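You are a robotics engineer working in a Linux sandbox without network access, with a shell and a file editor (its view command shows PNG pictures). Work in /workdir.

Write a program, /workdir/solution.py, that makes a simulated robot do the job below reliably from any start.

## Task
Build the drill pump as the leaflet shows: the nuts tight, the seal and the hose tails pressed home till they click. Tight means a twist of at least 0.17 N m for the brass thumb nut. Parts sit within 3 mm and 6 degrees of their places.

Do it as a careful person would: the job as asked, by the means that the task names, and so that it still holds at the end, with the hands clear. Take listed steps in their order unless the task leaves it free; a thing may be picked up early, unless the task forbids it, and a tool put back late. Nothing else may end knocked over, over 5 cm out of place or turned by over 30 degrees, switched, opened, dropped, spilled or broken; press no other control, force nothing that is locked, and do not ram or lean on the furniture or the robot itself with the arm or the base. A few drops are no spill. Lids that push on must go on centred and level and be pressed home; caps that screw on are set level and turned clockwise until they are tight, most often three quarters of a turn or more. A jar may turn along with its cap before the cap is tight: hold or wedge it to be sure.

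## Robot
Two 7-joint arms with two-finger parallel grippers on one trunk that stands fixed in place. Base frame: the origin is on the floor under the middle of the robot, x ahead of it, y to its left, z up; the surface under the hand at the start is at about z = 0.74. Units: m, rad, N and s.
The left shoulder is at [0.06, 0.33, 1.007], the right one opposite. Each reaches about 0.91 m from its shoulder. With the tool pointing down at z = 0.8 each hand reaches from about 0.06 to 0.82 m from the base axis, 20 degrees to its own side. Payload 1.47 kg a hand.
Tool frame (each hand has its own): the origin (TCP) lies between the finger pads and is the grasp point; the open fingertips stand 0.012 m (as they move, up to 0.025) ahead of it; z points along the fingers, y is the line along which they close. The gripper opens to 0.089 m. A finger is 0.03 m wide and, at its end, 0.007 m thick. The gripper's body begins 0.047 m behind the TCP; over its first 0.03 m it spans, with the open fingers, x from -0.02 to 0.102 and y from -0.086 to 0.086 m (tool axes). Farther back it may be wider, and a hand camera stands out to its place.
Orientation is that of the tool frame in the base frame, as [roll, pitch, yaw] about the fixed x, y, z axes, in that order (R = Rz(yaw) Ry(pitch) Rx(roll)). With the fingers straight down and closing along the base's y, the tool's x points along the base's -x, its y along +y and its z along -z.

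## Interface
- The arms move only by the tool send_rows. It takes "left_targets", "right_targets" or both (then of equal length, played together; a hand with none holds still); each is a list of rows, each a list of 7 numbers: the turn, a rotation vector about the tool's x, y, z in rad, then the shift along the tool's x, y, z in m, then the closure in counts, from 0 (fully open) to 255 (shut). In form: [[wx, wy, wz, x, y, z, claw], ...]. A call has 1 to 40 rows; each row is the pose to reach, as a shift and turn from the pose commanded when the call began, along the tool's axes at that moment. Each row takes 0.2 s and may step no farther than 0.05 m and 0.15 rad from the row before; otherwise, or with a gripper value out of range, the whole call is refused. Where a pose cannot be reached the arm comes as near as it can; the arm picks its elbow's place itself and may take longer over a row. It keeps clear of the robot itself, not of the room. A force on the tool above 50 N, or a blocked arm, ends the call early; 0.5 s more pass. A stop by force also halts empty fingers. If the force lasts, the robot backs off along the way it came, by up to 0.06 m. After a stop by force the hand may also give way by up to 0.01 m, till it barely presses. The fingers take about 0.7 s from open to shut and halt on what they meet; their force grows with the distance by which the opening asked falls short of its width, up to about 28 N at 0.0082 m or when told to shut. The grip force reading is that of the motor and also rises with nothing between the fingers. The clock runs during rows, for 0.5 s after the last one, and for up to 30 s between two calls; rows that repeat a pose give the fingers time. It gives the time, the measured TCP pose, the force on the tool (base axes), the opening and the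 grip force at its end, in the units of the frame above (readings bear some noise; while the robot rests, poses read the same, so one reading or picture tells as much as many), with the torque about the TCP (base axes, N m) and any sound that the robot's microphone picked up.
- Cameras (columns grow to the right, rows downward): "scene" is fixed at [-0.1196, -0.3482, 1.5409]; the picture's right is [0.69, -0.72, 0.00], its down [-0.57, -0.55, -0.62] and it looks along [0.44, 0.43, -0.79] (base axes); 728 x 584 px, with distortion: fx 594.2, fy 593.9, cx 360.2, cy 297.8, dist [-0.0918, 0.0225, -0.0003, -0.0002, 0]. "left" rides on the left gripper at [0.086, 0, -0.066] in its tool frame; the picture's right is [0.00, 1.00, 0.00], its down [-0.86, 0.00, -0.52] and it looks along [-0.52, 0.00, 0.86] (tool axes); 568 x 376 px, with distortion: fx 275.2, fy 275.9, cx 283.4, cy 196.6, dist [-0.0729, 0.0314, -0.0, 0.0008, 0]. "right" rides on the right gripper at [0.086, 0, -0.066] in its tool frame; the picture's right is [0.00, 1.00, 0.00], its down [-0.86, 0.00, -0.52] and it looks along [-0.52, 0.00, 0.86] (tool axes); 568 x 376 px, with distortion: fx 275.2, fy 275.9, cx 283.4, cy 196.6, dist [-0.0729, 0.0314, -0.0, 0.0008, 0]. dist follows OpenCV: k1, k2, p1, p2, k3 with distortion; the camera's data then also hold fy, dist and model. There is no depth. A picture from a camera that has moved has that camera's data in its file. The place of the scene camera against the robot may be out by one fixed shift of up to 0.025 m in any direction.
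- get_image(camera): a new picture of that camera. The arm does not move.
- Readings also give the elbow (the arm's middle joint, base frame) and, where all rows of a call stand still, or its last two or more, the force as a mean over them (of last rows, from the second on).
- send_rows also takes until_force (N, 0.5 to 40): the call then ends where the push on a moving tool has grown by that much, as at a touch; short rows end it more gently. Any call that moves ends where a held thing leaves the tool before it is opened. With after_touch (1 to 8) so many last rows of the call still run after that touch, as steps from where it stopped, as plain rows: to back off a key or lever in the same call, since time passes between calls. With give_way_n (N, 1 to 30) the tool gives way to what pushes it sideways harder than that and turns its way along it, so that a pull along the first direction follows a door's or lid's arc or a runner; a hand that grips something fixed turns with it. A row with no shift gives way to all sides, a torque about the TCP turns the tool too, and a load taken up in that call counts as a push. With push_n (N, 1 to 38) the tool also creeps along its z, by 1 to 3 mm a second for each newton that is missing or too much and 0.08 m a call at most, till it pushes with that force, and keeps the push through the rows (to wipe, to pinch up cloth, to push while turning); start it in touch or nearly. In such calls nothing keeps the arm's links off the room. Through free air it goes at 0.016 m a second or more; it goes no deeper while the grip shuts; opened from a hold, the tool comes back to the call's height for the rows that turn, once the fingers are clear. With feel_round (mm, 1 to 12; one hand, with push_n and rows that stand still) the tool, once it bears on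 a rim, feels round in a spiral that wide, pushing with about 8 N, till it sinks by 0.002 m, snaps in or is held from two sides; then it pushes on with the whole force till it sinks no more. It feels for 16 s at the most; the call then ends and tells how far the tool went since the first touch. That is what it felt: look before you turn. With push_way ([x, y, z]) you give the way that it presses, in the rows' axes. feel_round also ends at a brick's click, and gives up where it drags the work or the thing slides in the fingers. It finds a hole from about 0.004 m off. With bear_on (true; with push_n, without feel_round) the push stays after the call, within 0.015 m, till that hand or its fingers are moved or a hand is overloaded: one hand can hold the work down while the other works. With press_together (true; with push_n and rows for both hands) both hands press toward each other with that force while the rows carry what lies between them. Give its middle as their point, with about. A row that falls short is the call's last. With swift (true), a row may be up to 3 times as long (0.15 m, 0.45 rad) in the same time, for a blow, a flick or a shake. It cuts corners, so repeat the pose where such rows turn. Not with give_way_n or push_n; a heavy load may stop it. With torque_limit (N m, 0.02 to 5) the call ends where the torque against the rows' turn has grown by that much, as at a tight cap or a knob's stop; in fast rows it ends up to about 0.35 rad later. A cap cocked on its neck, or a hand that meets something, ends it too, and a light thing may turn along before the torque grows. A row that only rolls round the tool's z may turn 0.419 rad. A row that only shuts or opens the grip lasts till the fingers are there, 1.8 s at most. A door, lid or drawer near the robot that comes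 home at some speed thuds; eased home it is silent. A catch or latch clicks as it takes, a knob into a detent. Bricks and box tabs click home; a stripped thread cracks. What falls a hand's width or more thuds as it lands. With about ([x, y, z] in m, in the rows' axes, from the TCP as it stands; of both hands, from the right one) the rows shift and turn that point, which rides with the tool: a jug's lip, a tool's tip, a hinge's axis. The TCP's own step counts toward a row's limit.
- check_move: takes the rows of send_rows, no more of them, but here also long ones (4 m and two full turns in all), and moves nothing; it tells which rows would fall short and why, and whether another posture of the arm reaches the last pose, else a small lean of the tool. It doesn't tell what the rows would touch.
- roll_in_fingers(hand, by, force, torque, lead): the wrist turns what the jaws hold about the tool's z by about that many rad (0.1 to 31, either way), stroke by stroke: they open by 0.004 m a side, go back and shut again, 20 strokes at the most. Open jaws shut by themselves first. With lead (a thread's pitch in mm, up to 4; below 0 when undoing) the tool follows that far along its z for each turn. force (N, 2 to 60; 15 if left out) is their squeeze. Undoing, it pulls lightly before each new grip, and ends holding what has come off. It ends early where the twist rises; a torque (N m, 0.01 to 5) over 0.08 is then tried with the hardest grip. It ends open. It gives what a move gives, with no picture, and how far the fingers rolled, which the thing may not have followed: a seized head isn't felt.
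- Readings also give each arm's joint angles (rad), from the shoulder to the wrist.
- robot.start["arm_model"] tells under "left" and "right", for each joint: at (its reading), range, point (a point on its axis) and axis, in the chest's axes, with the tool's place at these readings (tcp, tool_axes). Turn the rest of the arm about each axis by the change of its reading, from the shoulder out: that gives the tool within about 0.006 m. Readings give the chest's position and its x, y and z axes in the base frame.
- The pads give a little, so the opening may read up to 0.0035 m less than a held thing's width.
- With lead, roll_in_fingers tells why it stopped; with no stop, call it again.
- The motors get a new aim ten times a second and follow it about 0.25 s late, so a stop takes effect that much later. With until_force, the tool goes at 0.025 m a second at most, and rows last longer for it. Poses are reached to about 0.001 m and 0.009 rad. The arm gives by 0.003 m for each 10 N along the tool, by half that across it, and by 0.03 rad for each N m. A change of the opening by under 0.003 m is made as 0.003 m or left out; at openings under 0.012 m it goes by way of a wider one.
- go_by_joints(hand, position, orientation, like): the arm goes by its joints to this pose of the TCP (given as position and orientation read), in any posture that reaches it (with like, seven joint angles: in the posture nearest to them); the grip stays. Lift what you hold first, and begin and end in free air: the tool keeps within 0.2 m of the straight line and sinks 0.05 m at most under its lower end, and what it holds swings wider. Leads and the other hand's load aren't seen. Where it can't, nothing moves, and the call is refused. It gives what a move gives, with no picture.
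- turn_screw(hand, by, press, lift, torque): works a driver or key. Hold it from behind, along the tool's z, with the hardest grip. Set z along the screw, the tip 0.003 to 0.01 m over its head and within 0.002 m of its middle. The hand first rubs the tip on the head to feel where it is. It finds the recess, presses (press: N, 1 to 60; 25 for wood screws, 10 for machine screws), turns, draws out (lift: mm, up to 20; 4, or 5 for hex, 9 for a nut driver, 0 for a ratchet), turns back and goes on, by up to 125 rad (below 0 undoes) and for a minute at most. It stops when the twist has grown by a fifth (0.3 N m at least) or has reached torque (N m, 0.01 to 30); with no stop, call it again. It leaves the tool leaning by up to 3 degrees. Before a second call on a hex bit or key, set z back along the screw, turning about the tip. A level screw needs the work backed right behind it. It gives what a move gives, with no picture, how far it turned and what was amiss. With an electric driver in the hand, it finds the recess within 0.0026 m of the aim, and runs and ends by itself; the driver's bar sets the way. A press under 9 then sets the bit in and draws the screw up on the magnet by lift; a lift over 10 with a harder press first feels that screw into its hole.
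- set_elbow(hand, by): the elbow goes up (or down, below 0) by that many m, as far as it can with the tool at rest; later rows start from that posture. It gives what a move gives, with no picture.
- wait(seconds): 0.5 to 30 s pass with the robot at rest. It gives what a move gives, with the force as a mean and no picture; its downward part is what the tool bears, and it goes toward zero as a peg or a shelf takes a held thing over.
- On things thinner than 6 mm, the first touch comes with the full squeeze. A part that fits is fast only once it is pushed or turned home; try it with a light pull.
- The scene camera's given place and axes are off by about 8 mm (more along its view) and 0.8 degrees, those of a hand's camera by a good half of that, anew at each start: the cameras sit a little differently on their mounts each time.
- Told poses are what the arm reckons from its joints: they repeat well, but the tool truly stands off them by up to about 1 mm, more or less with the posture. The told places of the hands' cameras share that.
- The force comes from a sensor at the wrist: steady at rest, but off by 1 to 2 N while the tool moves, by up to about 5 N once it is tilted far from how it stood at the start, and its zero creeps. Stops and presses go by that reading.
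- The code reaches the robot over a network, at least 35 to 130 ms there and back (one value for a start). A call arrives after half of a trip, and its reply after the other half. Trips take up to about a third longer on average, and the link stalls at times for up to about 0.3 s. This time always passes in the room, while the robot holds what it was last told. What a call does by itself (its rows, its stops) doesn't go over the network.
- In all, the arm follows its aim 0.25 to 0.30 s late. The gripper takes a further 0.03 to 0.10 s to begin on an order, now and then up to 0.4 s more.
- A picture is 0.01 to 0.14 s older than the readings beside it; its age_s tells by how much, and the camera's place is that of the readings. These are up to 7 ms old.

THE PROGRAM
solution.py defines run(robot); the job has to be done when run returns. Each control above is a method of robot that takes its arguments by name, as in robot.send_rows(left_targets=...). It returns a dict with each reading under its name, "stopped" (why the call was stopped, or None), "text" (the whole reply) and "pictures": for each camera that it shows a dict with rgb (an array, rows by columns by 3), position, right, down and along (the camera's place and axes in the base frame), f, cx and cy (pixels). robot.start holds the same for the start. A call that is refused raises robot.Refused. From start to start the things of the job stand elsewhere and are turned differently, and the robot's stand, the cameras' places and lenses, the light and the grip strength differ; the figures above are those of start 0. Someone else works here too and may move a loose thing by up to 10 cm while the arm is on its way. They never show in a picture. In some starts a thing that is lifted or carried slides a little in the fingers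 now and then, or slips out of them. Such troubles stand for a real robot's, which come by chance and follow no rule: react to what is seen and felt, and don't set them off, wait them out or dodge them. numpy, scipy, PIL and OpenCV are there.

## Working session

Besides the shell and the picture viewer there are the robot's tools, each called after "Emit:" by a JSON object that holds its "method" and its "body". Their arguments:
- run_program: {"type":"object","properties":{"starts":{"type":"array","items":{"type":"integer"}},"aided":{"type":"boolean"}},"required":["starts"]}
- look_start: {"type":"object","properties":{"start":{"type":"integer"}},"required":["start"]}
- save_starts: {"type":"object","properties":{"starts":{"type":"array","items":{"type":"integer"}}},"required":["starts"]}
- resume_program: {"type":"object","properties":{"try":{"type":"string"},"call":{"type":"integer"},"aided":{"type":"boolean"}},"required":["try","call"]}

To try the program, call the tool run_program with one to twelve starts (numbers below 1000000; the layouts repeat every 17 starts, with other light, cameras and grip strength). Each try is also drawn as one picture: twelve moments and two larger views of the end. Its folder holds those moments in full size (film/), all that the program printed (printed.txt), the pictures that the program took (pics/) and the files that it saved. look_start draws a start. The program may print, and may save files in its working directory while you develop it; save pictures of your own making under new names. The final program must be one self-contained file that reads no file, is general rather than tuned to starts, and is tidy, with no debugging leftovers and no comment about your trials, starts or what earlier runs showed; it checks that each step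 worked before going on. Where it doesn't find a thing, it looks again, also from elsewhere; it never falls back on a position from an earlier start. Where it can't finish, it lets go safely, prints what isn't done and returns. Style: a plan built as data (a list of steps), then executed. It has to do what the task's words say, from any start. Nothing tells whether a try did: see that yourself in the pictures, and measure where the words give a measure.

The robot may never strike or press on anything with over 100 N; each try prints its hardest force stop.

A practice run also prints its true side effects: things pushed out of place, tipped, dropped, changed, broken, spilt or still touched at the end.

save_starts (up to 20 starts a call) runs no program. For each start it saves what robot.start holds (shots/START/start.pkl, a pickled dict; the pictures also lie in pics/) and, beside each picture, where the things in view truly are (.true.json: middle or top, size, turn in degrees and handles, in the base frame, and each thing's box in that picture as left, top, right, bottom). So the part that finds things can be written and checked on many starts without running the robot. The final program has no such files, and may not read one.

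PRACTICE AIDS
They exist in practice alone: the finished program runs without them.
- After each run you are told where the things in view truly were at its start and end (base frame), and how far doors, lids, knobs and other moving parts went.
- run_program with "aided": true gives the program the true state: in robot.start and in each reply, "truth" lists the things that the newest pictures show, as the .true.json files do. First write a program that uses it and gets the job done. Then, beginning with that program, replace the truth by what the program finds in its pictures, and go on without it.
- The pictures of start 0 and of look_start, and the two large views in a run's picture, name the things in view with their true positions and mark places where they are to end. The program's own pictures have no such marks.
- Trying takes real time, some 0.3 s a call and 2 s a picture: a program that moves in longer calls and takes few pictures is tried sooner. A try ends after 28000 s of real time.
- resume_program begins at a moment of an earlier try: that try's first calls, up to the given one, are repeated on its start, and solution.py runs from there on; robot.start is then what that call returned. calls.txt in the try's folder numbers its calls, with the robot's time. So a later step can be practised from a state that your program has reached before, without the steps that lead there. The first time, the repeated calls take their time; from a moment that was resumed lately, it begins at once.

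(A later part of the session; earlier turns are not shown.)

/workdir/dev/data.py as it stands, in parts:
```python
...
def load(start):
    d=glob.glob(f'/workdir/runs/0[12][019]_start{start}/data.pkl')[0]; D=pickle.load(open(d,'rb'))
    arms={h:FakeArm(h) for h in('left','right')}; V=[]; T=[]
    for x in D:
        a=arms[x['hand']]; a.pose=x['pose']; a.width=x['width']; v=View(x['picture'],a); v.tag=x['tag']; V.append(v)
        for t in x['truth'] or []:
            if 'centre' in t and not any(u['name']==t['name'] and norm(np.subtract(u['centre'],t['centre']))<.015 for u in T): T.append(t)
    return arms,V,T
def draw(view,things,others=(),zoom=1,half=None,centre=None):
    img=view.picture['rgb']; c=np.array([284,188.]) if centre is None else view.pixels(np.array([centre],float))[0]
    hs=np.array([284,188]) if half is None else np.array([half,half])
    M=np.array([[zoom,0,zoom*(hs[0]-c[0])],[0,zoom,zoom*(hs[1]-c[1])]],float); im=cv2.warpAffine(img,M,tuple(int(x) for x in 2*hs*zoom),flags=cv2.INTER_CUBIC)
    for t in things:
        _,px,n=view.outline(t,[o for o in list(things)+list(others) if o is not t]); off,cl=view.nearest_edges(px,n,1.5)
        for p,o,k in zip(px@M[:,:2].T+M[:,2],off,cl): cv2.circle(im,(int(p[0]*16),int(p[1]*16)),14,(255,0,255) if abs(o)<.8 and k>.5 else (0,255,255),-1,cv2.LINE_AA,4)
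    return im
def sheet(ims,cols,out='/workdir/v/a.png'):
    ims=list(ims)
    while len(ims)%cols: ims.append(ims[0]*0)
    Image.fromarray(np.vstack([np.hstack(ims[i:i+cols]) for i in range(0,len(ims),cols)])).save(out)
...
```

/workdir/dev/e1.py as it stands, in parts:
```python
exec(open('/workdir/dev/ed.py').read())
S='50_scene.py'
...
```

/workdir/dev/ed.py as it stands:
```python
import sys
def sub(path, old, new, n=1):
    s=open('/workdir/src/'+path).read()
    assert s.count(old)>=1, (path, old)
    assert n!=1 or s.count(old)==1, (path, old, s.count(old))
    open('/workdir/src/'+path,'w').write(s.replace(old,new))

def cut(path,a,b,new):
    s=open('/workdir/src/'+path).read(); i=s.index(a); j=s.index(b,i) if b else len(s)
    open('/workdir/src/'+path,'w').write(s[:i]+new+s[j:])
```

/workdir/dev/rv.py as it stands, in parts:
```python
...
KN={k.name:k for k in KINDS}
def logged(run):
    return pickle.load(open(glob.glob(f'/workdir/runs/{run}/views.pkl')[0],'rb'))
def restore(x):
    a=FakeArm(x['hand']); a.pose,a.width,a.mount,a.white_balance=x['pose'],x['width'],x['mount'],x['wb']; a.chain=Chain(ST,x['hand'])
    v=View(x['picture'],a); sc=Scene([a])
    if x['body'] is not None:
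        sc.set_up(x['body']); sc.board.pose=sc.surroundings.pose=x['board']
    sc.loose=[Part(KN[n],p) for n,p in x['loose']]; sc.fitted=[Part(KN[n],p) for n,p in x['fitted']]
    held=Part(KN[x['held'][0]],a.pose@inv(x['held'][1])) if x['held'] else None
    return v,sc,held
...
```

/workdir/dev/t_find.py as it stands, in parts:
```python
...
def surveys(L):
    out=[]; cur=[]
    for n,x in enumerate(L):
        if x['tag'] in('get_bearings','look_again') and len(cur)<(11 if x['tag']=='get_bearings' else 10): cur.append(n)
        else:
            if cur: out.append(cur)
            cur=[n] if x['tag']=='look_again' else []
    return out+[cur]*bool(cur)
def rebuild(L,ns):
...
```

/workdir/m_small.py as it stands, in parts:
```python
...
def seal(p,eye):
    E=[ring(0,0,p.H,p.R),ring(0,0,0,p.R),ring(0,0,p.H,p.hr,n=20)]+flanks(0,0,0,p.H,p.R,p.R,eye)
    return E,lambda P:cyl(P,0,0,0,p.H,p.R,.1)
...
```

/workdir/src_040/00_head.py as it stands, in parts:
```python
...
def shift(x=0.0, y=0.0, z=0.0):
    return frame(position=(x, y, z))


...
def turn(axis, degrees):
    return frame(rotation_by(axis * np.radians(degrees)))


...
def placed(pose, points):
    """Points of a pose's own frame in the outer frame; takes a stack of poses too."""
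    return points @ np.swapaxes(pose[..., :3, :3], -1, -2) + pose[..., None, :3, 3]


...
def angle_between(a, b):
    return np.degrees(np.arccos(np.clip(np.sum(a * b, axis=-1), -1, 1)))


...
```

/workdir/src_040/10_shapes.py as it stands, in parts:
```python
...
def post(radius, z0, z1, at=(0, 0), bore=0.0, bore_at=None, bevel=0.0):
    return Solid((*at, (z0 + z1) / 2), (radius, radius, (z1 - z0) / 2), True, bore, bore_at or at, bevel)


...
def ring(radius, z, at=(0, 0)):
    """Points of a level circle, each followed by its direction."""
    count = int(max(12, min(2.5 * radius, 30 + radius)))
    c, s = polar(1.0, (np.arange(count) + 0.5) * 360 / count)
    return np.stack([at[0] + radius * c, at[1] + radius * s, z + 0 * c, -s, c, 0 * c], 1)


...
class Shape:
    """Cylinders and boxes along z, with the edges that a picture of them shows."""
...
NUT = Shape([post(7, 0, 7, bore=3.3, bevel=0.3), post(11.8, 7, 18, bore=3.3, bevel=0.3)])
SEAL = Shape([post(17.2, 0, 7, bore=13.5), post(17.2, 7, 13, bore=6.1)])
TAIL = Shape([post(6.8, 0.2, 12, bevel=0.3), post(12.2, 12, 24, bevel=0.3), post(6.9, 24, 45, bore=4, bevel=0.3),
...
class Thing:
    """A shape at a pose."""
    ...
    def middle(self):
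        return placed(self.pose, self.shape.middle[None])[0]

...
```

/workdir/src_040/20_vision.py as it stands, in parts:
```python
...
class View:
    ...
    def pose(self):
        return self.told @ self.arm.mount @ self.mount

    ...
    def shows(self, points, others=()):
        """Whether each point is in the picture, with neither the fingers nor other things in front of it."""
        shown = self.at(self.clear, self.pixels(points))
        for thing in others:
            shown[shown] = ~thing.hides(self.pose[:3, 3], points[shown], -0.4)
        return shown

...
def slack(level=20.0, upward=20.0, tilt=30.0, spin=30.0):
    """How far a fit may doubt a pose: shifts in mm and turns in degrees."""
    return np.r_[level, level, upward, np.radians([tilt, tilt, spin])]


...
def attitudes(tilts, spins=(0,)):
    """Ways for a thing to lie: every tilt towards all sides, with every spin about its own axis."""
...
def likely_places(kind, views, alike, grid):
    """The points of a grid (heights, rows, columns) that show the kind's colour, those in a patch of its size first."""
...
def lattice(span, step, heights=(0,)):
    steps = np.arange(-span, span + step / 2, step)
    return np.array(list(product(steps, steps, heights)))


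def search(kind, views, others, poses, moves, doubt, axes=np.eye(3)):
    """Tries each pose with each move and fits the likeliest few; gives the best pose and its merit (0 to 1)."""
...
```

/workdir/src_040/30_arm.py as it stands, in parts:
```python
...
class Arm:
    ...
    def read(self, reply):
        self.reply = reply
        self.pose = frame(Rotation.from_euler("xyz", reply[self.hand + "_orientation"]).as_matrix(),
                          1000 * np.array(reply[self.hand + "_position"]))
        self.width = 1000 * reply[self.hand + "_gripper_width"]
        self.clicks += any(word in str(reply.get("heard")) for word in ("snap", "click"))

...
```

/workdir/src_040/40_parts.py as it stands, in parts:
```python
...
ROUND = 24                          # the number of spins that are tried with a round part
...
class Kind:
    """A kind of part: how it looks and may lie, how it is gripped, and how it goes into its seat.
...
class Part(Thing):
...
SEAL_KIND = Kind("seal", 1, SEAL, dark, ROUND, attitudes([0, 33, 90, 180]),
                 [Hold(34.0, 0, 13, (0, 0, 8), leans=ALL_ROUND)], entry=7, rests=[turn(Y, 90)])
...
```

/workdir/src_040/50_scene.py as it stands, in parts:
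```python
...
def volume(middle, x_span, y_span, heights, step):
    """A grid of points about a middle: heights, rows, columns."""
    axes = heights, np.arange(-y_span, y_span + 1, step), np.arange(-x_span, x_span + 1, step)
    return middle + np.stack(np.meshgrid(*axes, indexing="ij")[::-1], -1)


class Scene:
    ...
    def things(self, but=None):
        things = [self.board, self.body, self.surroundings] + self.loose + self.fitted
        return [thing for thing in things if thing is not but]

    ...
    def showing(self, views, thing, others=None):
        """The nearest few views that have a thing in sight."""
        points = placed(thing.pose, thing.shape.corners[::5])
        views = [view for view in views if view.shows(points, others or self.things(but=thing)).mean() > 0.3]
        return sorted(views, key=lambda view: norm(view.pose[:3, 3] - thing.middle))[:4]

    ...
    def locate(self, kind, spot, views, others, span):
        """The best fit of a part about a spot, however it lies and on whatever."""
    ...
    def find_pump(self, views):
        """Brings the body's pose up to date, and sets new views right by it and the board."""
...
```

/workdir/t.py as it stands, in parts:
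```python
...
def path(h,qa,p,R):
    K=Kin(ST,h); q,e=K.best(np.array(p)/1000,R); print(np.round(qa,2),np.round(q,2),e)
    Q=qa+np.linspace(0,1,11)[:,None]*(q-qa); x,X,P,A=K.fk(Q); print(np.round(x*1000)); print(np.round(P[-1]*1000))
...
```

View /workdir/v/a.png

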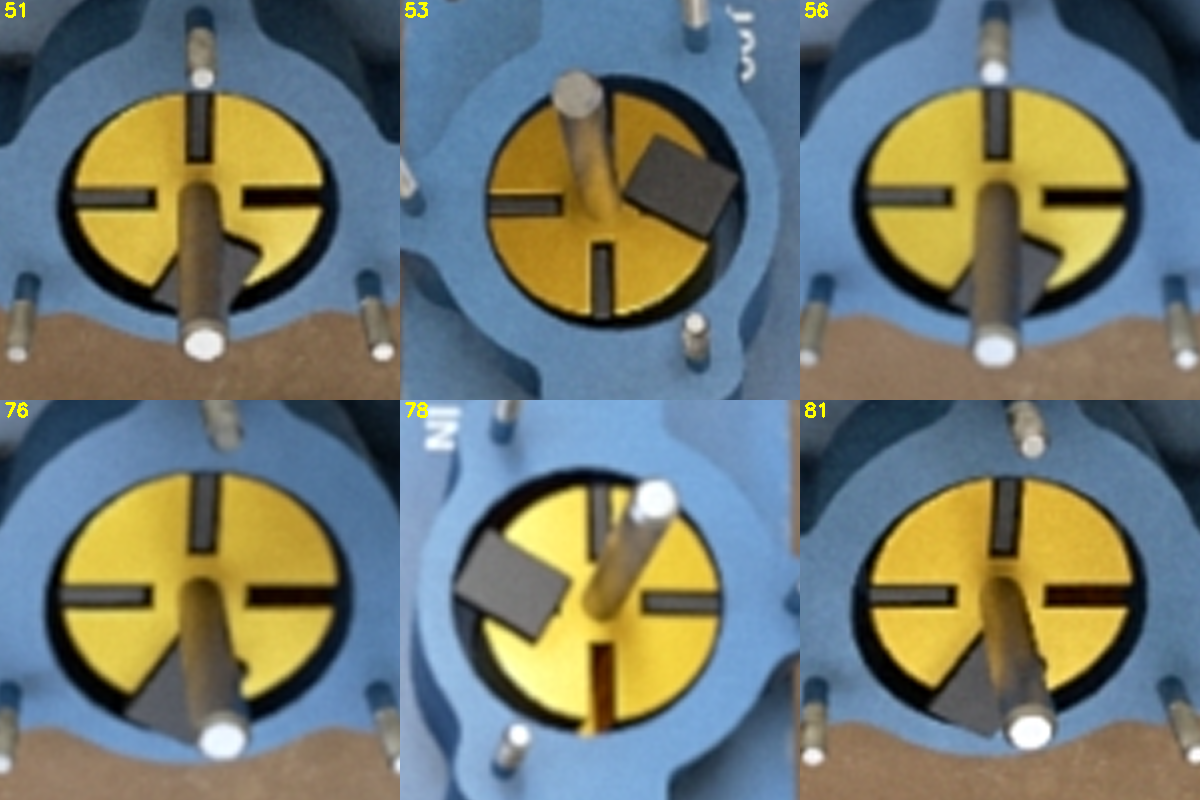

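```bash
cd /workdir && cat dev/t_find.py; python - <<'E'
exec(open('/workdir/dev/rv.py').read().split("if __name__")[0])
L=logged('041_start118')
def ps(P): return f"{np.round(P[:3,3]).tolist()} tilt{angle_between(P[:3,2],Z):.0f}"
for n in (50,51,61,76,86,96):
    x=L[n]; print(n,x['tag'],[(ps(p)) for k,p in x['loose'] if k=='vane'],'fitted',[(ps(p)) for k,p in x['fitted'] if k=='vane'], 'true',[(np.round(1000*np.array(t['centre'])).tolist(),t.get('tilt')) for t in x['truth'] if 'vane' in t['name']])
E
grep -n stock runs/041_start118/log.txt | head
```

```text
# re-runs the logged surveys; prints parts that are misplaced
exec(open('/workdir/dev/rv.py').read())
def surveys(L):
    out=[]; cur=[]
    for n,x in enumerate(L):
        if x['tag'] in('get_bearings','look_again') and len(cur)<(11 if x['tag']=='get_bearings' else 10): cur.append(n)
        else:
            if cur: out.append(cur)
            cur=[n] if x['tag']=='look_again' else []
    return out+[cur]*bool(cur)
def rebuild(L,ns):
    last=L[min(ns[-1]+1,len(L)-1)]; arms={}
    for h in('left','right'):
        y=next((y for y in L[11:] if y['hand']==h),None)
        if y is None: return None
        a=arms[h]=FakeArm(h); a.mount,a.white_balance,a.chain=y['mount'],y['wb'],Chain(ST,h)
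    V=[]; T=[]
    for n in ns:
        x=L[n]; a=arms[x['hand']]; a.pose,a.width=x['pose'],x['width']; V.append(View(x['picture'],a))
        for t in x['truth']:
            if 'centre' in t and not any(u['name']==t['name'] and norm(np.subtract(u['centre'],t['centre']))<.015 for u in T): T.append(t)
    sc=Scene(list(arms.values())); sc.set_up(last['body']); sc.board.pose=sc.surroundings.pose=last['board']
    sc.fitted=[Part(KN[k],p) for k,p in last['fitted']]
    return sc,V,T
def report(sc,T):
    line=''
    for p in sc.loose:
        c=placed(p.pose,np.array([[0,0,p.shape.middle[2]]]))[0]; t=min((t for t in T if p.kind.name in t['name']),key=lambda t:norm(1000*np.array(t['centre'])-c),default=None)
        if t is None: line+=f' [{p.kind.name} untold]'; continue
        d=norm(1000*np.array(t['centre'])-c); tilt=angle_between(p.pose[:3,2],Z)
        if d>(10 if p.kind in(COVER_KIND,GASKET_KIND) else 4.5) or abs(tilt-t['tilt'])>10: line+=f" [{p.kind.name[-5:]} d{d:.0f} tilt{tilt:.0f}/{t['tilt']} m{p.merit:.2f}]"
    return line+''.join(' MISSING '+k.name for k in KINDS if sc.missing(k))
if sys.argv[0].endswith('t_find.py'):
  for run in sorted(sum((glob.glob('/workdir/runs/'+a+'*') for a in sys.argv[1:]),[])):
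    L=logged(run.split('/')[-1])
    for ns in surveys(L)[:int(os.environ.get('N',3))]:
        r=rebuild(L,ns)
        if r is None: continue
        sc,V,T=r; t0=time.time(); sc.find_pump(V); sc.take_stock(V,12)
        print(run[-11:],ns[0],report(sc,T),'%.0fs'%(time.time()-t0),flush=True)
50 line_up ['[439.0, 220.0, 752.0] tilt0', '[479.0, 111.0, 755.0] tilt90'] fitted ['[594.0, -30.0, 769.0] tilt0', '[575.0, -10.0, 769.0] tilt0'] true [([440.0, 220.0, 764.0], 0), ([483.0, 99.0, 754.0], 90), ([576.0, -10.0, 780.0], 0), ([595.0, -30.0, 780.0], 0)]
51 look_again ['[479.0, 111.0, 755.0] tilt90'] fitted ['[594.0, -30.0, 769.0] tilt0', '[575.0, -10.0, 769.0] tilt0'] true [([556.0, -32.0, 794.0], 90), ([483.0, 99.0, 754.0], 90), ([576.0, -10.0, 780.0], 0), ([595.0, -30.0, 780.0], 0)]
61 see_tilt ['[478.0, 110.0, 755.0] tilt90', '[722.0, 303.0, 743.0] tilt76'] fitted ['[593.0, -29.0, 769.0] tilt0', '[574.0, -10.0, 769.0] tilt0'] true [([556.0, -32.0, 794.0], 90), ([483.0, 99.0, 754.0], 90), ([576.0, -10.0, 780.0], 0), ([595.0, -30.0, 780.0], 0)]
76 look_again ['[722.0, 303.0, 743.0] tilt76', '[410.0, -119.0, 752.0] tilt0'] fitted ['[593.0, -29.0, 769.0] tilt0', '[574.0, -10.0, 769.0] tilt0'] true [([554.0, -28.0, 794.0], 90), ([411.0, -119.0, 764.0], 180), ([576.0, -10.0, 780.0], 0), ([595.0, -30.0, 780.0], 0)]
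86 look_again ['[722.0, 303.0, 743.0] tilt76'] fitted ['[594.0, -29.0, 769.0] tilt0', '[575.0, -10.0, 769.0] tilt0', '[555.0, -29.0, 769.0] tilt0'] true [([554.0, -28.0, 794.0], 90), ([411.0, -119.0, 764.0], 180), ([576.0, -10.0, 780.0], 0), ([595.0, -30.0, 780.0], 0)]
96 look_again ['[722.0, 303.0, 743.0] tilt76'] fitted ['[594.0, -29.0, 769.0] tilt0', '[575.0, -10.0, 769.0] tilt0', '[555.0, -30.0, 769.0] tilt0'] true [([554.0, -28.0, 794.0], 90), ([411.0, -119.0, 764.0], 180), ([576.0, -10.0, 780.0], 0), ([595.0, -30.0, 780.0], 0)]
2:   stock [574.3, -29.5, 752.8] tilt0.0 yaw0.1 [] missing []
10:   stock [574.1, -29.9, 752.6] tilt0.1 yaw-0.0 [] missing []
24:   stock [574.3, -29.4, 752.5] tilt0.0 yaw0.1 [] missing []
33:   stock [574.3, -29.2, 753.1] tilt0.0 yaw0.1 [] missing []
48:   stock [574.1, -29.6, 752.9] tilt0.1 yaw0.1 [] missing []
88:   stock [574.6, -29.4, 753.1] tilt0.0 yaw0.0 [] missing []
93:   stock [574.5, -29.6, 753.2] tilt0.1 yaw0.1 [] missing []
97:   stock [574.2, -29.6, 752.8] tilt0.1 yaw-0.0 [] missing []
105:   stock [574.5, -29.5, 753.1] tilt0.1 yaw0.0 [] missing []
111:   stock [574.3, -29.8, 753.0] tilt0.1 yaw-0.0 [] missing []
```

```bash
cd /workdir && cat dev/data.py | head -60; python - <<'E'
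exec(open('/workdir/dev/rv.py').read().split("if __name__")[0])
ims=[]
L=logged('041_start118')
for n in range(51,61):
    x=L[n]; v,sc,held=restore(x); c=np.array([722,303,750.])
    if v.shows(c[None])[0] and len(ims)<3:
        im=draw(v,[],zoom=3,half=50,centre=c); cv2.putText(im,str(n),(4,16),0,0.6,(255,255,0),2); ims.append(im)
L=logged('041_start113'); k=len(ims)
for n in range(317,327):
    x=L[n]; v,sc,held=restore(x); c=np.array([721,332,752.])
    if v.shows(c[None])[0] and len(ims)<4:
        im=draw(v,[],zoom=1.5,half=100,centre=c); cv2.putText(im,str(n),(4,16),0,0.6,(255,255,0),2); ims.append(im)
L=logged('041_start111')
for n,c in ((254,(503,-4,760)),(255,(503,-4,760)),(261,(503,-4,760)),(305,(469,88,758)),(203,(259,-199,758)),(287,(429,-81,825)),(244,(503,-4,760)),(247,(503,-4,760))):
    x=L[n]; v,sc,held=restore(x)
    im=draw(v,[],zoom=3,half=50,centre=np.array(c,float)); im=(255*(im/255.)**0.6).astype(np.uint8); cv2.putText(im,str(n),(4,16),0,0.6,(255,255,0),2); ims.append(im)
sheet(ims,4)
E
```

```text
import pickle,glob,json,sys,time,os
for f in sorted(glob.glob('/workdir/src/*.py')): exec(compile(open(f).read(),f,'exec'))
from PIL import Image
class FakeArm:
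    def __init__(s,h): s.hand=h; s.mount=np.eye(4); s.white_balance=np.ones(3)
def load(start):
    d=glob.glob(f'/workdir/runs/0[12][019]_start{start}/data.pkl')[0]; D=pickle.load(open(d,'rb'))
    arms={h:FakeArm(h) for h in('left','right')}; V=[]; T=[]
    for x in D:
        a=arms[x['hand']]; a.pose=x['pose']; a.width=x['width']; v=View(x['picture'],a); v.tag=x['tag']; V.append(v)
        for t in x['truth'] or []:
            if 'centre' in t and not any(u['name']==t['name'] and norm(np.subtract(u['centre'],t['centre']))<.015 for u in T): T.append(t)
    return arms,V,T
def draw(view,things,others=(),zoom=1,half=None,centre=None):
    img=view.picture['rgb']; c=np.array([284,188.]) if centre is None else view.pixels(np.array([centre],float))[0]
    hs=np.array([284,188]) if half is None else np.array([half,half])
    M=np.array([[zoom,0,zoom*(hs[0]-c[0])],[0,zoom,zoom*(hs[1]-c[1])]],float); im=cv2.warpAffine(img,M,tuple(int(x) for x in 2*hs*zoom),flags=cv2.INTER_CUBIC)
    for t in things:
        _,px,n=view.outline(t,[o for o in list(things)+list(others) if o is not t]); off,cl=view.nearest_edges(px,n,1.5)
        for p,o,k in zip(px@M[:,:2].T+M[:,2],off,cl): cv2.circle(im,(int(p[0]*16),int(p[1]*16)),14,(255,0,255) if abs(o)<.8 and k>.5 else (0,255,255),-1,cv2.LINE_AA,4)
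    return im
def sheet(ims,cols,out='/workdir/v/a.png'):
    ims=list(ims)
    while len(ims)%cols: ims.append(ims[0]*0)
    Image.fromarray(np.vstack([np.hstack(ims[i:i+cols]) for i in range(0,len(ims),cols)])).save(out)
ST=pickle.load(open('/workdir/shots/0/start.pkl','rb'))
def scene_of(s,loose=True):
    arms,V,T=load(s); b,bo,m,L=pickle.load(open(f'/workdir/dev/found{s}.pkl','rb'))
    for h,a in arms.items(): a.chain=Chain(ST,h); a.mount,a.white_balance=m[h]; a.side=1 if h=='left' else -1
    sc=Scene(list(arms.values())); sc.set_up(b); sc.board.pose=sc.surroundings.pose=bo
    if loose: sc.loose=[Part([k for k in KINDS if k.name==n][0],p) for n,p in L]
    return sc,V,T
```

View /workdir/v/a.png

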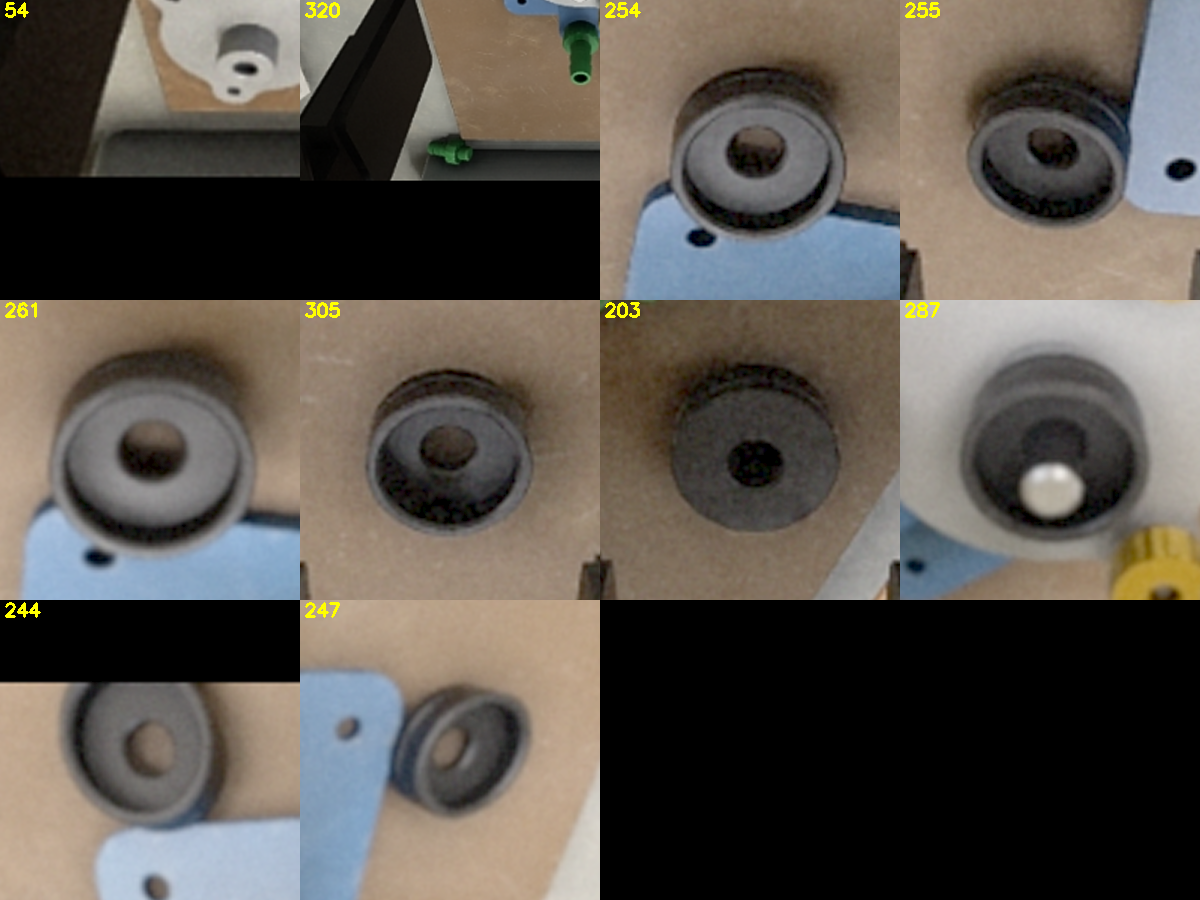

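```bash
cd /workdir && cat > dev/t_seal.py <<'E'
exec(open('/workdir/dev/rv.py').read().split("if __name__")[0])
def cases():
    out=[]
    for d in sorted(sum((glob.glob(f'/workdir/runs/{r}_start*') for r in ('038','041','034','035','036','033')),[])):
        if not os.path.exists(d+'/views.pkl'): continue
        L=pickle.load(open(d+'/views.pkl','rb'))
        for k,x in enumerate(L):
            if x['step']=='set the seal on the shaft' and x['tag'] in('line_up','see_tilt') and not x['held']:
                T=[t for t in x['truth'] if 'seal' in t['name']]
                if T and (T[0]['tilt']<15 or T[0]['tilt']>160): out.append((d[-12:],k,x,T[0]))
    return out
if not os.path.exists('/workdir/dev/seal.pkl'): pickle.dump(cases(),open('/workdir/dev/seal.pkl','wb'))
C=pickle.load(open('/workdir/dev/seal.pkl','rb'))
def merits(kind,x,t):
    v,sc,_=restore(x); c=1000*np.array(t['centre']); others=[p for p in sc.things() if getattr(p,'kind',None) is not SEAL_KIND]; r=[]
    for flip in (0,180):
        P=shift(*c)@turn(X,flip)@shift(z=-6.5)
        r.append(search(kind,[v],others,[P],lattice(3,1),slack(3,1,5,3)))
    return v,others,r
if sys.argv[0].endswith('t_seal.py'):
    print(len(C),sum(t['tilt']>90 for *_,t in C))
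    for bore,depth in ((13.5,7),(14,7),(14.5,7),(14,8),(14.5,8),(14.5,9),(14,9)):
        S=Shape([post(17.2,0,depth,bore=bore),post(17.2,depth,13,bore=6.1)]); K=Kind('seal',1,S,dark,ROUND,attitudes([0]))
        R={0:[],1:[]}
        for d,k,x,t in C:
            _,_,r=merits(K,x,t); R[int(t['tilt']>90)].append((r[0][1],r[1][1]))
        a,b=np.array(R[0]),np.array(R[1])
        print(bore,depth,'upright',a.mean(0).round(2),'worst',(a[:,1]-a[:,0]).max().round(2),'| flipped',b.mean(0).round(2),np.sort(b[:,1]-b[:,0]).round(2).tolist())
E
OMP_NUM_THREADS=1 python dev/t_seal.py
```

```text
50 11
13.5 7 upright [0.64 0.39] worst -0.17 | flipped [0.51 0.48] [-0.17, -0.15, -0.13, -0.12, -0.08, -0.01, 0.0, 0.01, 0.02, 0.11, 0.15]
14 7 upright [0.64 0.38] worst -0.2 | flipped [0.52 0.52] [-0.2, -0.13, -0.08, -0.04, -0.04, -0.03, -0.02, 0.04, 0.12, 0.15, 0.24]
14.5 7 upright [0.64 0.37] worst -0.2 | flipped [0.51 0.59] [-0.12, -0.07, 0.02, 0.04, 0.05, 0.07, 0.09, 0.15, 0.16, 0.23, 0.26]
14 8 upright [0.64 0.37] worst -0.19 | flipped [0.49 0.53] [-0.17, -0.11, -0.05, -0.04, 0.0, 0.05, 0.05, 0.12, 0.17, 0.19, 0.27]
14.5 8 upright [0.64 0.37] worst -0.2 | flipped [0.49 0.57] [-0.1, -0.03, -0.03, 0.01, 0.04, 0.05, 0.09, 0.18, 0.18, 0.23, 0.3]
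14.5 9 upright [0.64 0.37] worst -0.18 | flipped [0.49 0.57] [-0.1, -0.03, -0.01, 0.04, 0.04, 0.07, 0.07, 0.19, 0.22, 0.23, 0.23]
14 9 upright [0.64 0.37] worst -0.18 | flipped [0.48 0.52] [-0.18, -0.11, -0.02, -0.0, 0.0, 0.05, 0.07, 0.09, 0.12, 0.16, 0.19]
```

```bash
cd /workdir && cat > dev/t_seal2.py <<'E'
exec(open('/workdir/dev/t_seal.py').read().split("if sys.argv")[0])
F=[c for c in C if c[3]['tilt']>90]
res=[]
for R,bore,depth,h in product((16.8,17.2),(14.5,14.9,15.3),(7,8),(6.1,6.5)):
    S=Shape([post(R,0,depth,bore=bore),post(17.2,depth,13,bore=h)]); K=Kind('seal',1,S,dark,ROUND,attitudes([0]))
    b=np.array([[r[1] for r in merits(K,x,t)[2]] for d,k,x,t in F]); res.append((b[:,1].mean().round(3),R,bore,depth,h,np.sort(b[:,1]-b[:,0]).round(2).tolist()[:4]))
for r in sorted(res)[::-1][:6]: print(r)
_,R,bore,depth,h,_=max(res)
S=Shape([post(R,0,depth,bore=bore),post(17.2,depth,13,bore=h)]); K=Kind('seal',1,S,dark,ROUND,attitudes([0])); ims=[]
for d,k,x,t in F[:8]:
    v,others,r=merits(K,x,t); v.picture=dict(v.picture,rgb=(255*(v.picture['rgb']/255.)**0.6).astype(np.uint8))
    im=draw(v,[Thing(S,r[1][0])],others,zoom=3.75,half=40,centre=1000*np.array(t['centre'])); cv2.putText(im,f"{d[-3:]} {k} {r[0][1]:.2f} {r[1][1]:.2f}",(4,16),0,0.6,(255,255,0),2); ims.append(im)
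sheet(ims,4)
E
OMP_NUM_THREADS=1 python dev/t_seal2.py
```

```text
(np.float64(0.611), 17.2, 14.9, 7, 6.1, [-0.06, -0.02, 0.04, 0.1])
(np.float64(0.607), 17.2, 14.9, 7, 6.5, [-0.01, -0.01, -0.01, 0.07])
(np.float64(0.605), 17.2, 14.9, 8, 6.5, [-0.0, 0.0, 0.01, 0.07])
(np.float64(0.587), 17.2, 14.9, 8, 6.1, [-0.09, -0.04, -0.03, -0.02])
(np.float64(0.585), 17.2, 14.5, 7, 6.1, [-0.12, -0.07, 0.02, 0.04])
(np.float64(0.584), 17.2, 15.3, 8, 6.5, [-0.1, -0.02, 0.0, 0.04])
```

View /workdir/v/a.png

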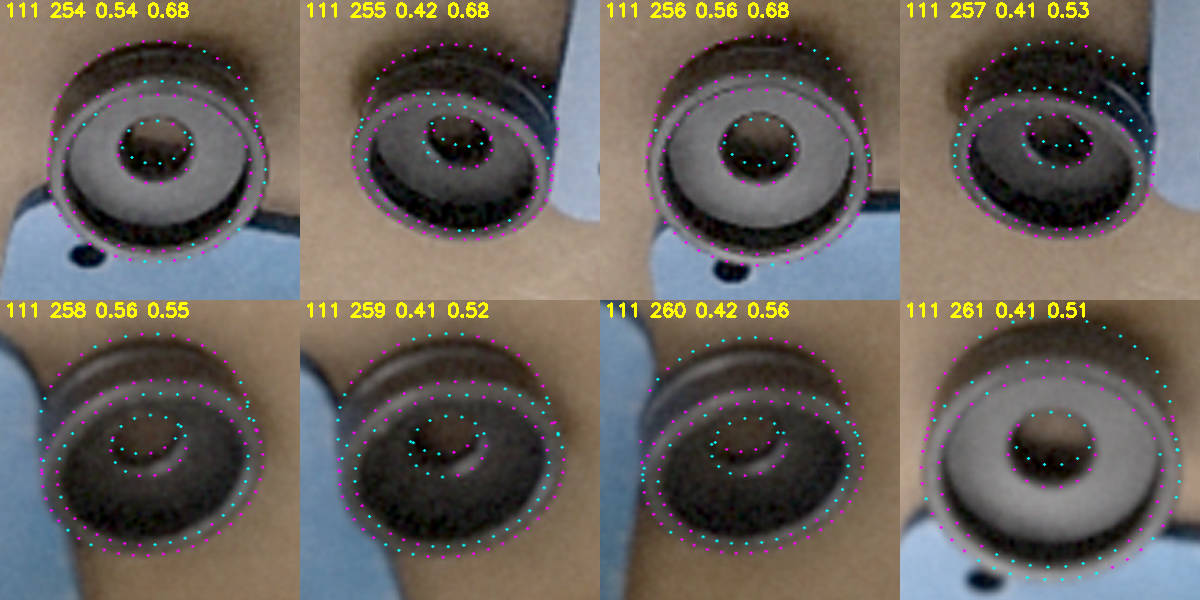

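```bash
cd /workdir && cat > dev/t_seal3.py <<'E'
exec(open('/workdir/dev/t_seal.py').read().split("if sys.argv")[0])
for bore,depth,mark in ((14.8,7.5,None),(14.8,7.5,14.0),(14.8,7.5,13.6),(14.8,7.5,14.4)):
    S=Shape([post(17.2,0,depth,bore=bore),post(17.2,depth,13,bore=6.2)],[ring(mark,depth)] if mark else []); K=Kind('seal',1,S,dark,ROUND,attitudes([0]))
    R={0:[],1:[]}
    for d,k,x,t in C:
        _,_,r=merits(K,x,t); R[int(t['tilt']>90)].append((r[0][1],r[1][1]))
    a,b=np.array(R[0]),np.array(R[1])
    print(bore,depth,mark,'upright',a.mean(0).round(2),'worst',(a[:,1]-a[:,0]).max().round(2),'| flipped',b.mean(0).round(2),np.sort(b[:,1]-b[:,0]).round(2).tolist())
E
OMP_NUM_THREADS=1 python dev/t_seal3.py
```

```text
14.8 7.5 None upright [0.64 0.37] worst -0.19 | flipped [0.5  0.63] [-0.05, 0.01, 0.07, 0.11, 0.12, 0.14, 0.14, 0.18, 0.2, 0.23, 0.28]
14.8 7.5 14.0 upright [0.64 0.32] worst -0.25 | flipped [0.5  0.59] [-0.11, -0.04, 0.02, 0.07, 0.08, 0.11, 0.13, 0.16, 0.16, 0.17, 0.21]
14.8 7.5 13.6 upright [0.64 0.33] worst -0.25 | flipped [0.5  0.57] [-0.1, -0.04, 0.02, 0.05, 0.08, 0.09, 0.09, 0.13, 0.14, 0.16, 0.22]
14.8 7.5 14.4 upright [0.64 0.33] worst -0.24 | flipped [0.5 0.6] [-0.11, -0.09, 0.02, 0.07, 0.07, 0.15, 0.15, 0.18, 0.18, 0.22, 0.23]
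```

```bash
cd /workdir && python - <<'E'
exec(open('/workdir/dev/ed.py').read())
sub('10_shapes.py', "SEAL = Shape([post(17.2, 0, 7, bore=13.5), post(17.2, 7, 13, bore=6.1)])", "SEAL = Shape([post(17.2, 0, 7.5, bore=14.8), post(17.2, 7.5, 13, bore=6.2)])")
E
cat > dev/t_cand.py <<'E'
exec(open('/workdir/dev/t_find.py').read().split("if sys.argv[0].endswith('t_find")[0])
L=logged(sys.argv[1]); kind=KN[sys.argv[2]]
for n0 in sys.argv[3:]:
    ns=next(ns for ns in surveys(L) if ns[0]==int(n0)); sc,V,T=rebuild(L,ns)
    sc.fitted=[Part(KN[k],p) for k,p in L[ns[0]]['fitted']][:int(os.environ.get('F',99))]
    sc.loose=[Part(KN[k],p) for k,p in L[ns[0]]['loose'] if k!=kind.name]; sc.find_pump(V)
    print(n0,[(np.round(1000*np.array(t['centre'])).tolist(),t['tilt']) for t in T if kind.name in t['name']])
    alike=[p for p in sc.loose+sc.fitted if p.kind.colour is kind.colour]
    for spot in islice(likely_places(kind,V,alike,placed(sc.board.pose,volume((40,0,0),240,330,[-5,8,30,55],3))),int(os.environ.get('N',14))):
        p=sc.locate(kind,spot,V,sc.things(),max(12,0.65*kind.shape.radius))
        print('  ',spot.round().tolist(),'->',p.middle.round().tolist(),'tilt%.0f'%angle_between(p.pose[:3,2],Z),'m%.2f'%p.merit,len(sc.showing(V,p)))
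E
F=3 OMP_NUM_THREADS=1 python dev/t_cand.py 041_start118 vane 51 86;  N=2 OMP_NUM_THREADS=1 python dev/t_cand.py 041_start111 seal 204 214 244 295
```

```text
51 [([556.0, -32.0, 794.0], 90), ([483.0, 99.0, 754.0], 90), ([576.0, -10.0, 780.0], 0), ([595.0, -30.0, 780.0], 0)]
   [483.0, 96.0, 760.0] -> [482.0, 99.0, 755.0] tilt90 m0.75 4
   [601.0, -360.0, 807.0] -> [601.0, -360.0, 752.0] tilt0 m0.00 0
   [654.0, 177.0, 761.0] -> [652.0, 181.0, 755.0] tilt90 m0.00 0
   [681.0, 9.0, 747.0] -> [677.0, 2.0, 761.0] tilt90 m0.48 4
   [766.0, -339.0, 760.0] -> [785.0, -336.0, 749.0] tilt81 m0.30 3
   [738.0, 288.0, 761.0] -> [732.0, 299.0, 742.0] tilt77 m0.48 1
   [444.0, -54.0, 747.0] -> [446.0, -53.0, 759.0] tilt85 m0.40 4
   [478.0, -159.0, 747.0] -> [486.0, -157.0, 764.0] tilt0 m0.43 4
   [697.0, -339.0, 760.0] -> [690.0, -348.0, 752.0] tilt92 m0.38 1
   [390.0, -48.0, 760.0] -> [381.0, -49.0, 758.0] tilt104 m0.32 4
   [700.0, -360.0, 747.0] -> [700.0, -360.0, 752.0] tilt0 m0.00 0
   [639.0, 276.0, 783.0] -> [647.0, 287.0, 750.0] tilt90 m0.19 2
   [778.0, -309.0, 747.0] -> [791.0, -305.0, 737.0] tilt88 m0.41 4
   [552.0, -39.0, 782.0] -> [555.0, -32.0, 796.0] tilt90 m0.61 4
86 [([554.0, -28.0, 794.0], 90), ([411.0, -119.0, 764.0], 180), ([576.0, -10.0, 780.0], 0), ([595.0, -30.0, 780.0], 0)]
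   [411.0, -120.0, 760.0] -> [411.0, -119.0, 764.0] tilt0 m0.78 4
   [601.0, -360.0, 807.0] -> [601.0, -360.0, 752.0] tilt0 m0.00 0
   [697.0, -336.0, 760.0] -> [697.0, -336.0, 752.0] tilt0 m0.00 0
   [735.0, 285.0, 761.0] -> [718.0, 300.0, 743.0] tilt90 m0.45 1
   [700.0, -360.0, 747.0] -> [700.0, -360.0, 752.0] tilt0 m0.00 0
   [678.0, 12.0, 747.0] -> [673.0, 4.0, 764.0] tilt0 m0.51 4
   [654.0, 177.0, 761.0] -> [654.0, 183.0, 755.0] tilt90 m0.00 0
   [477.0, -159.0, 747.0] -> [484.0, -153.0, 764.0] tilt102 m0.60 0
   [778.0, -306.0, 747.0] -> [779.0, -306.0, 746.0] tilt96 m0.40 4
   [390.0, -48.0, 760.0] -> [381.0, -48.0, 755.0] tilt99 m0.37 1
   [778.0, -348.0, 747.0] -> [778.0, -348.0, 752.0] tilt0 m0.00 0
   [763.0, -324.0, 760.0] -> [772.0, -327.0, 751.0] tilt78 m0.26 2
   [639.0, 279.0, 783.0] -> [645.0, 286.0, 756.0] tilt89 m0.24 2
   [355.0, -342.0, 760.0] -> [350.0, -330.0, 743.0] tilt90 m0.17 3
204 [([432.0, -50.0, 819.0], 90)]
   [669.0, -159.0, 808.0] -> [679.0, -151.0, 756.0] tilt34 m0.12 4
   [465.0, -375.0, 783.0] -> [454.0, -387.0, 756.0] tilt34 m0.28 3
214 [([432.0, -50.0, 819.0], 90)]
   [441.0, -372.0, 761.0] -> [434.0, -381.0, 766.0] tilt26 m0.32 0
   [436.0, -42.0, 808.0] -> [432.0, -50.0, 820.0] tilt91 m0.60 4
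244 [([504.0, -4.0, 762.0], 169)]
   [511.0, -3.0, 761.0] -> [503.0, -5.0, 759.0] tilt180 m0.76 4
   [571.0, 237.0, 761.0] -> [571.0, 250.0, 754.0] tilt25 m0.47 0
295 [([468.0, 90.0, 758.0], 180)]
   [472.0, 95.0, 761.0] -> [468.0, 90.0, 759.0] tilt180 m0.67 4
   [460.0, 77.0, 761.0] -> [468.0, 90.0, 759.0] tilt180 m0.67 4
```

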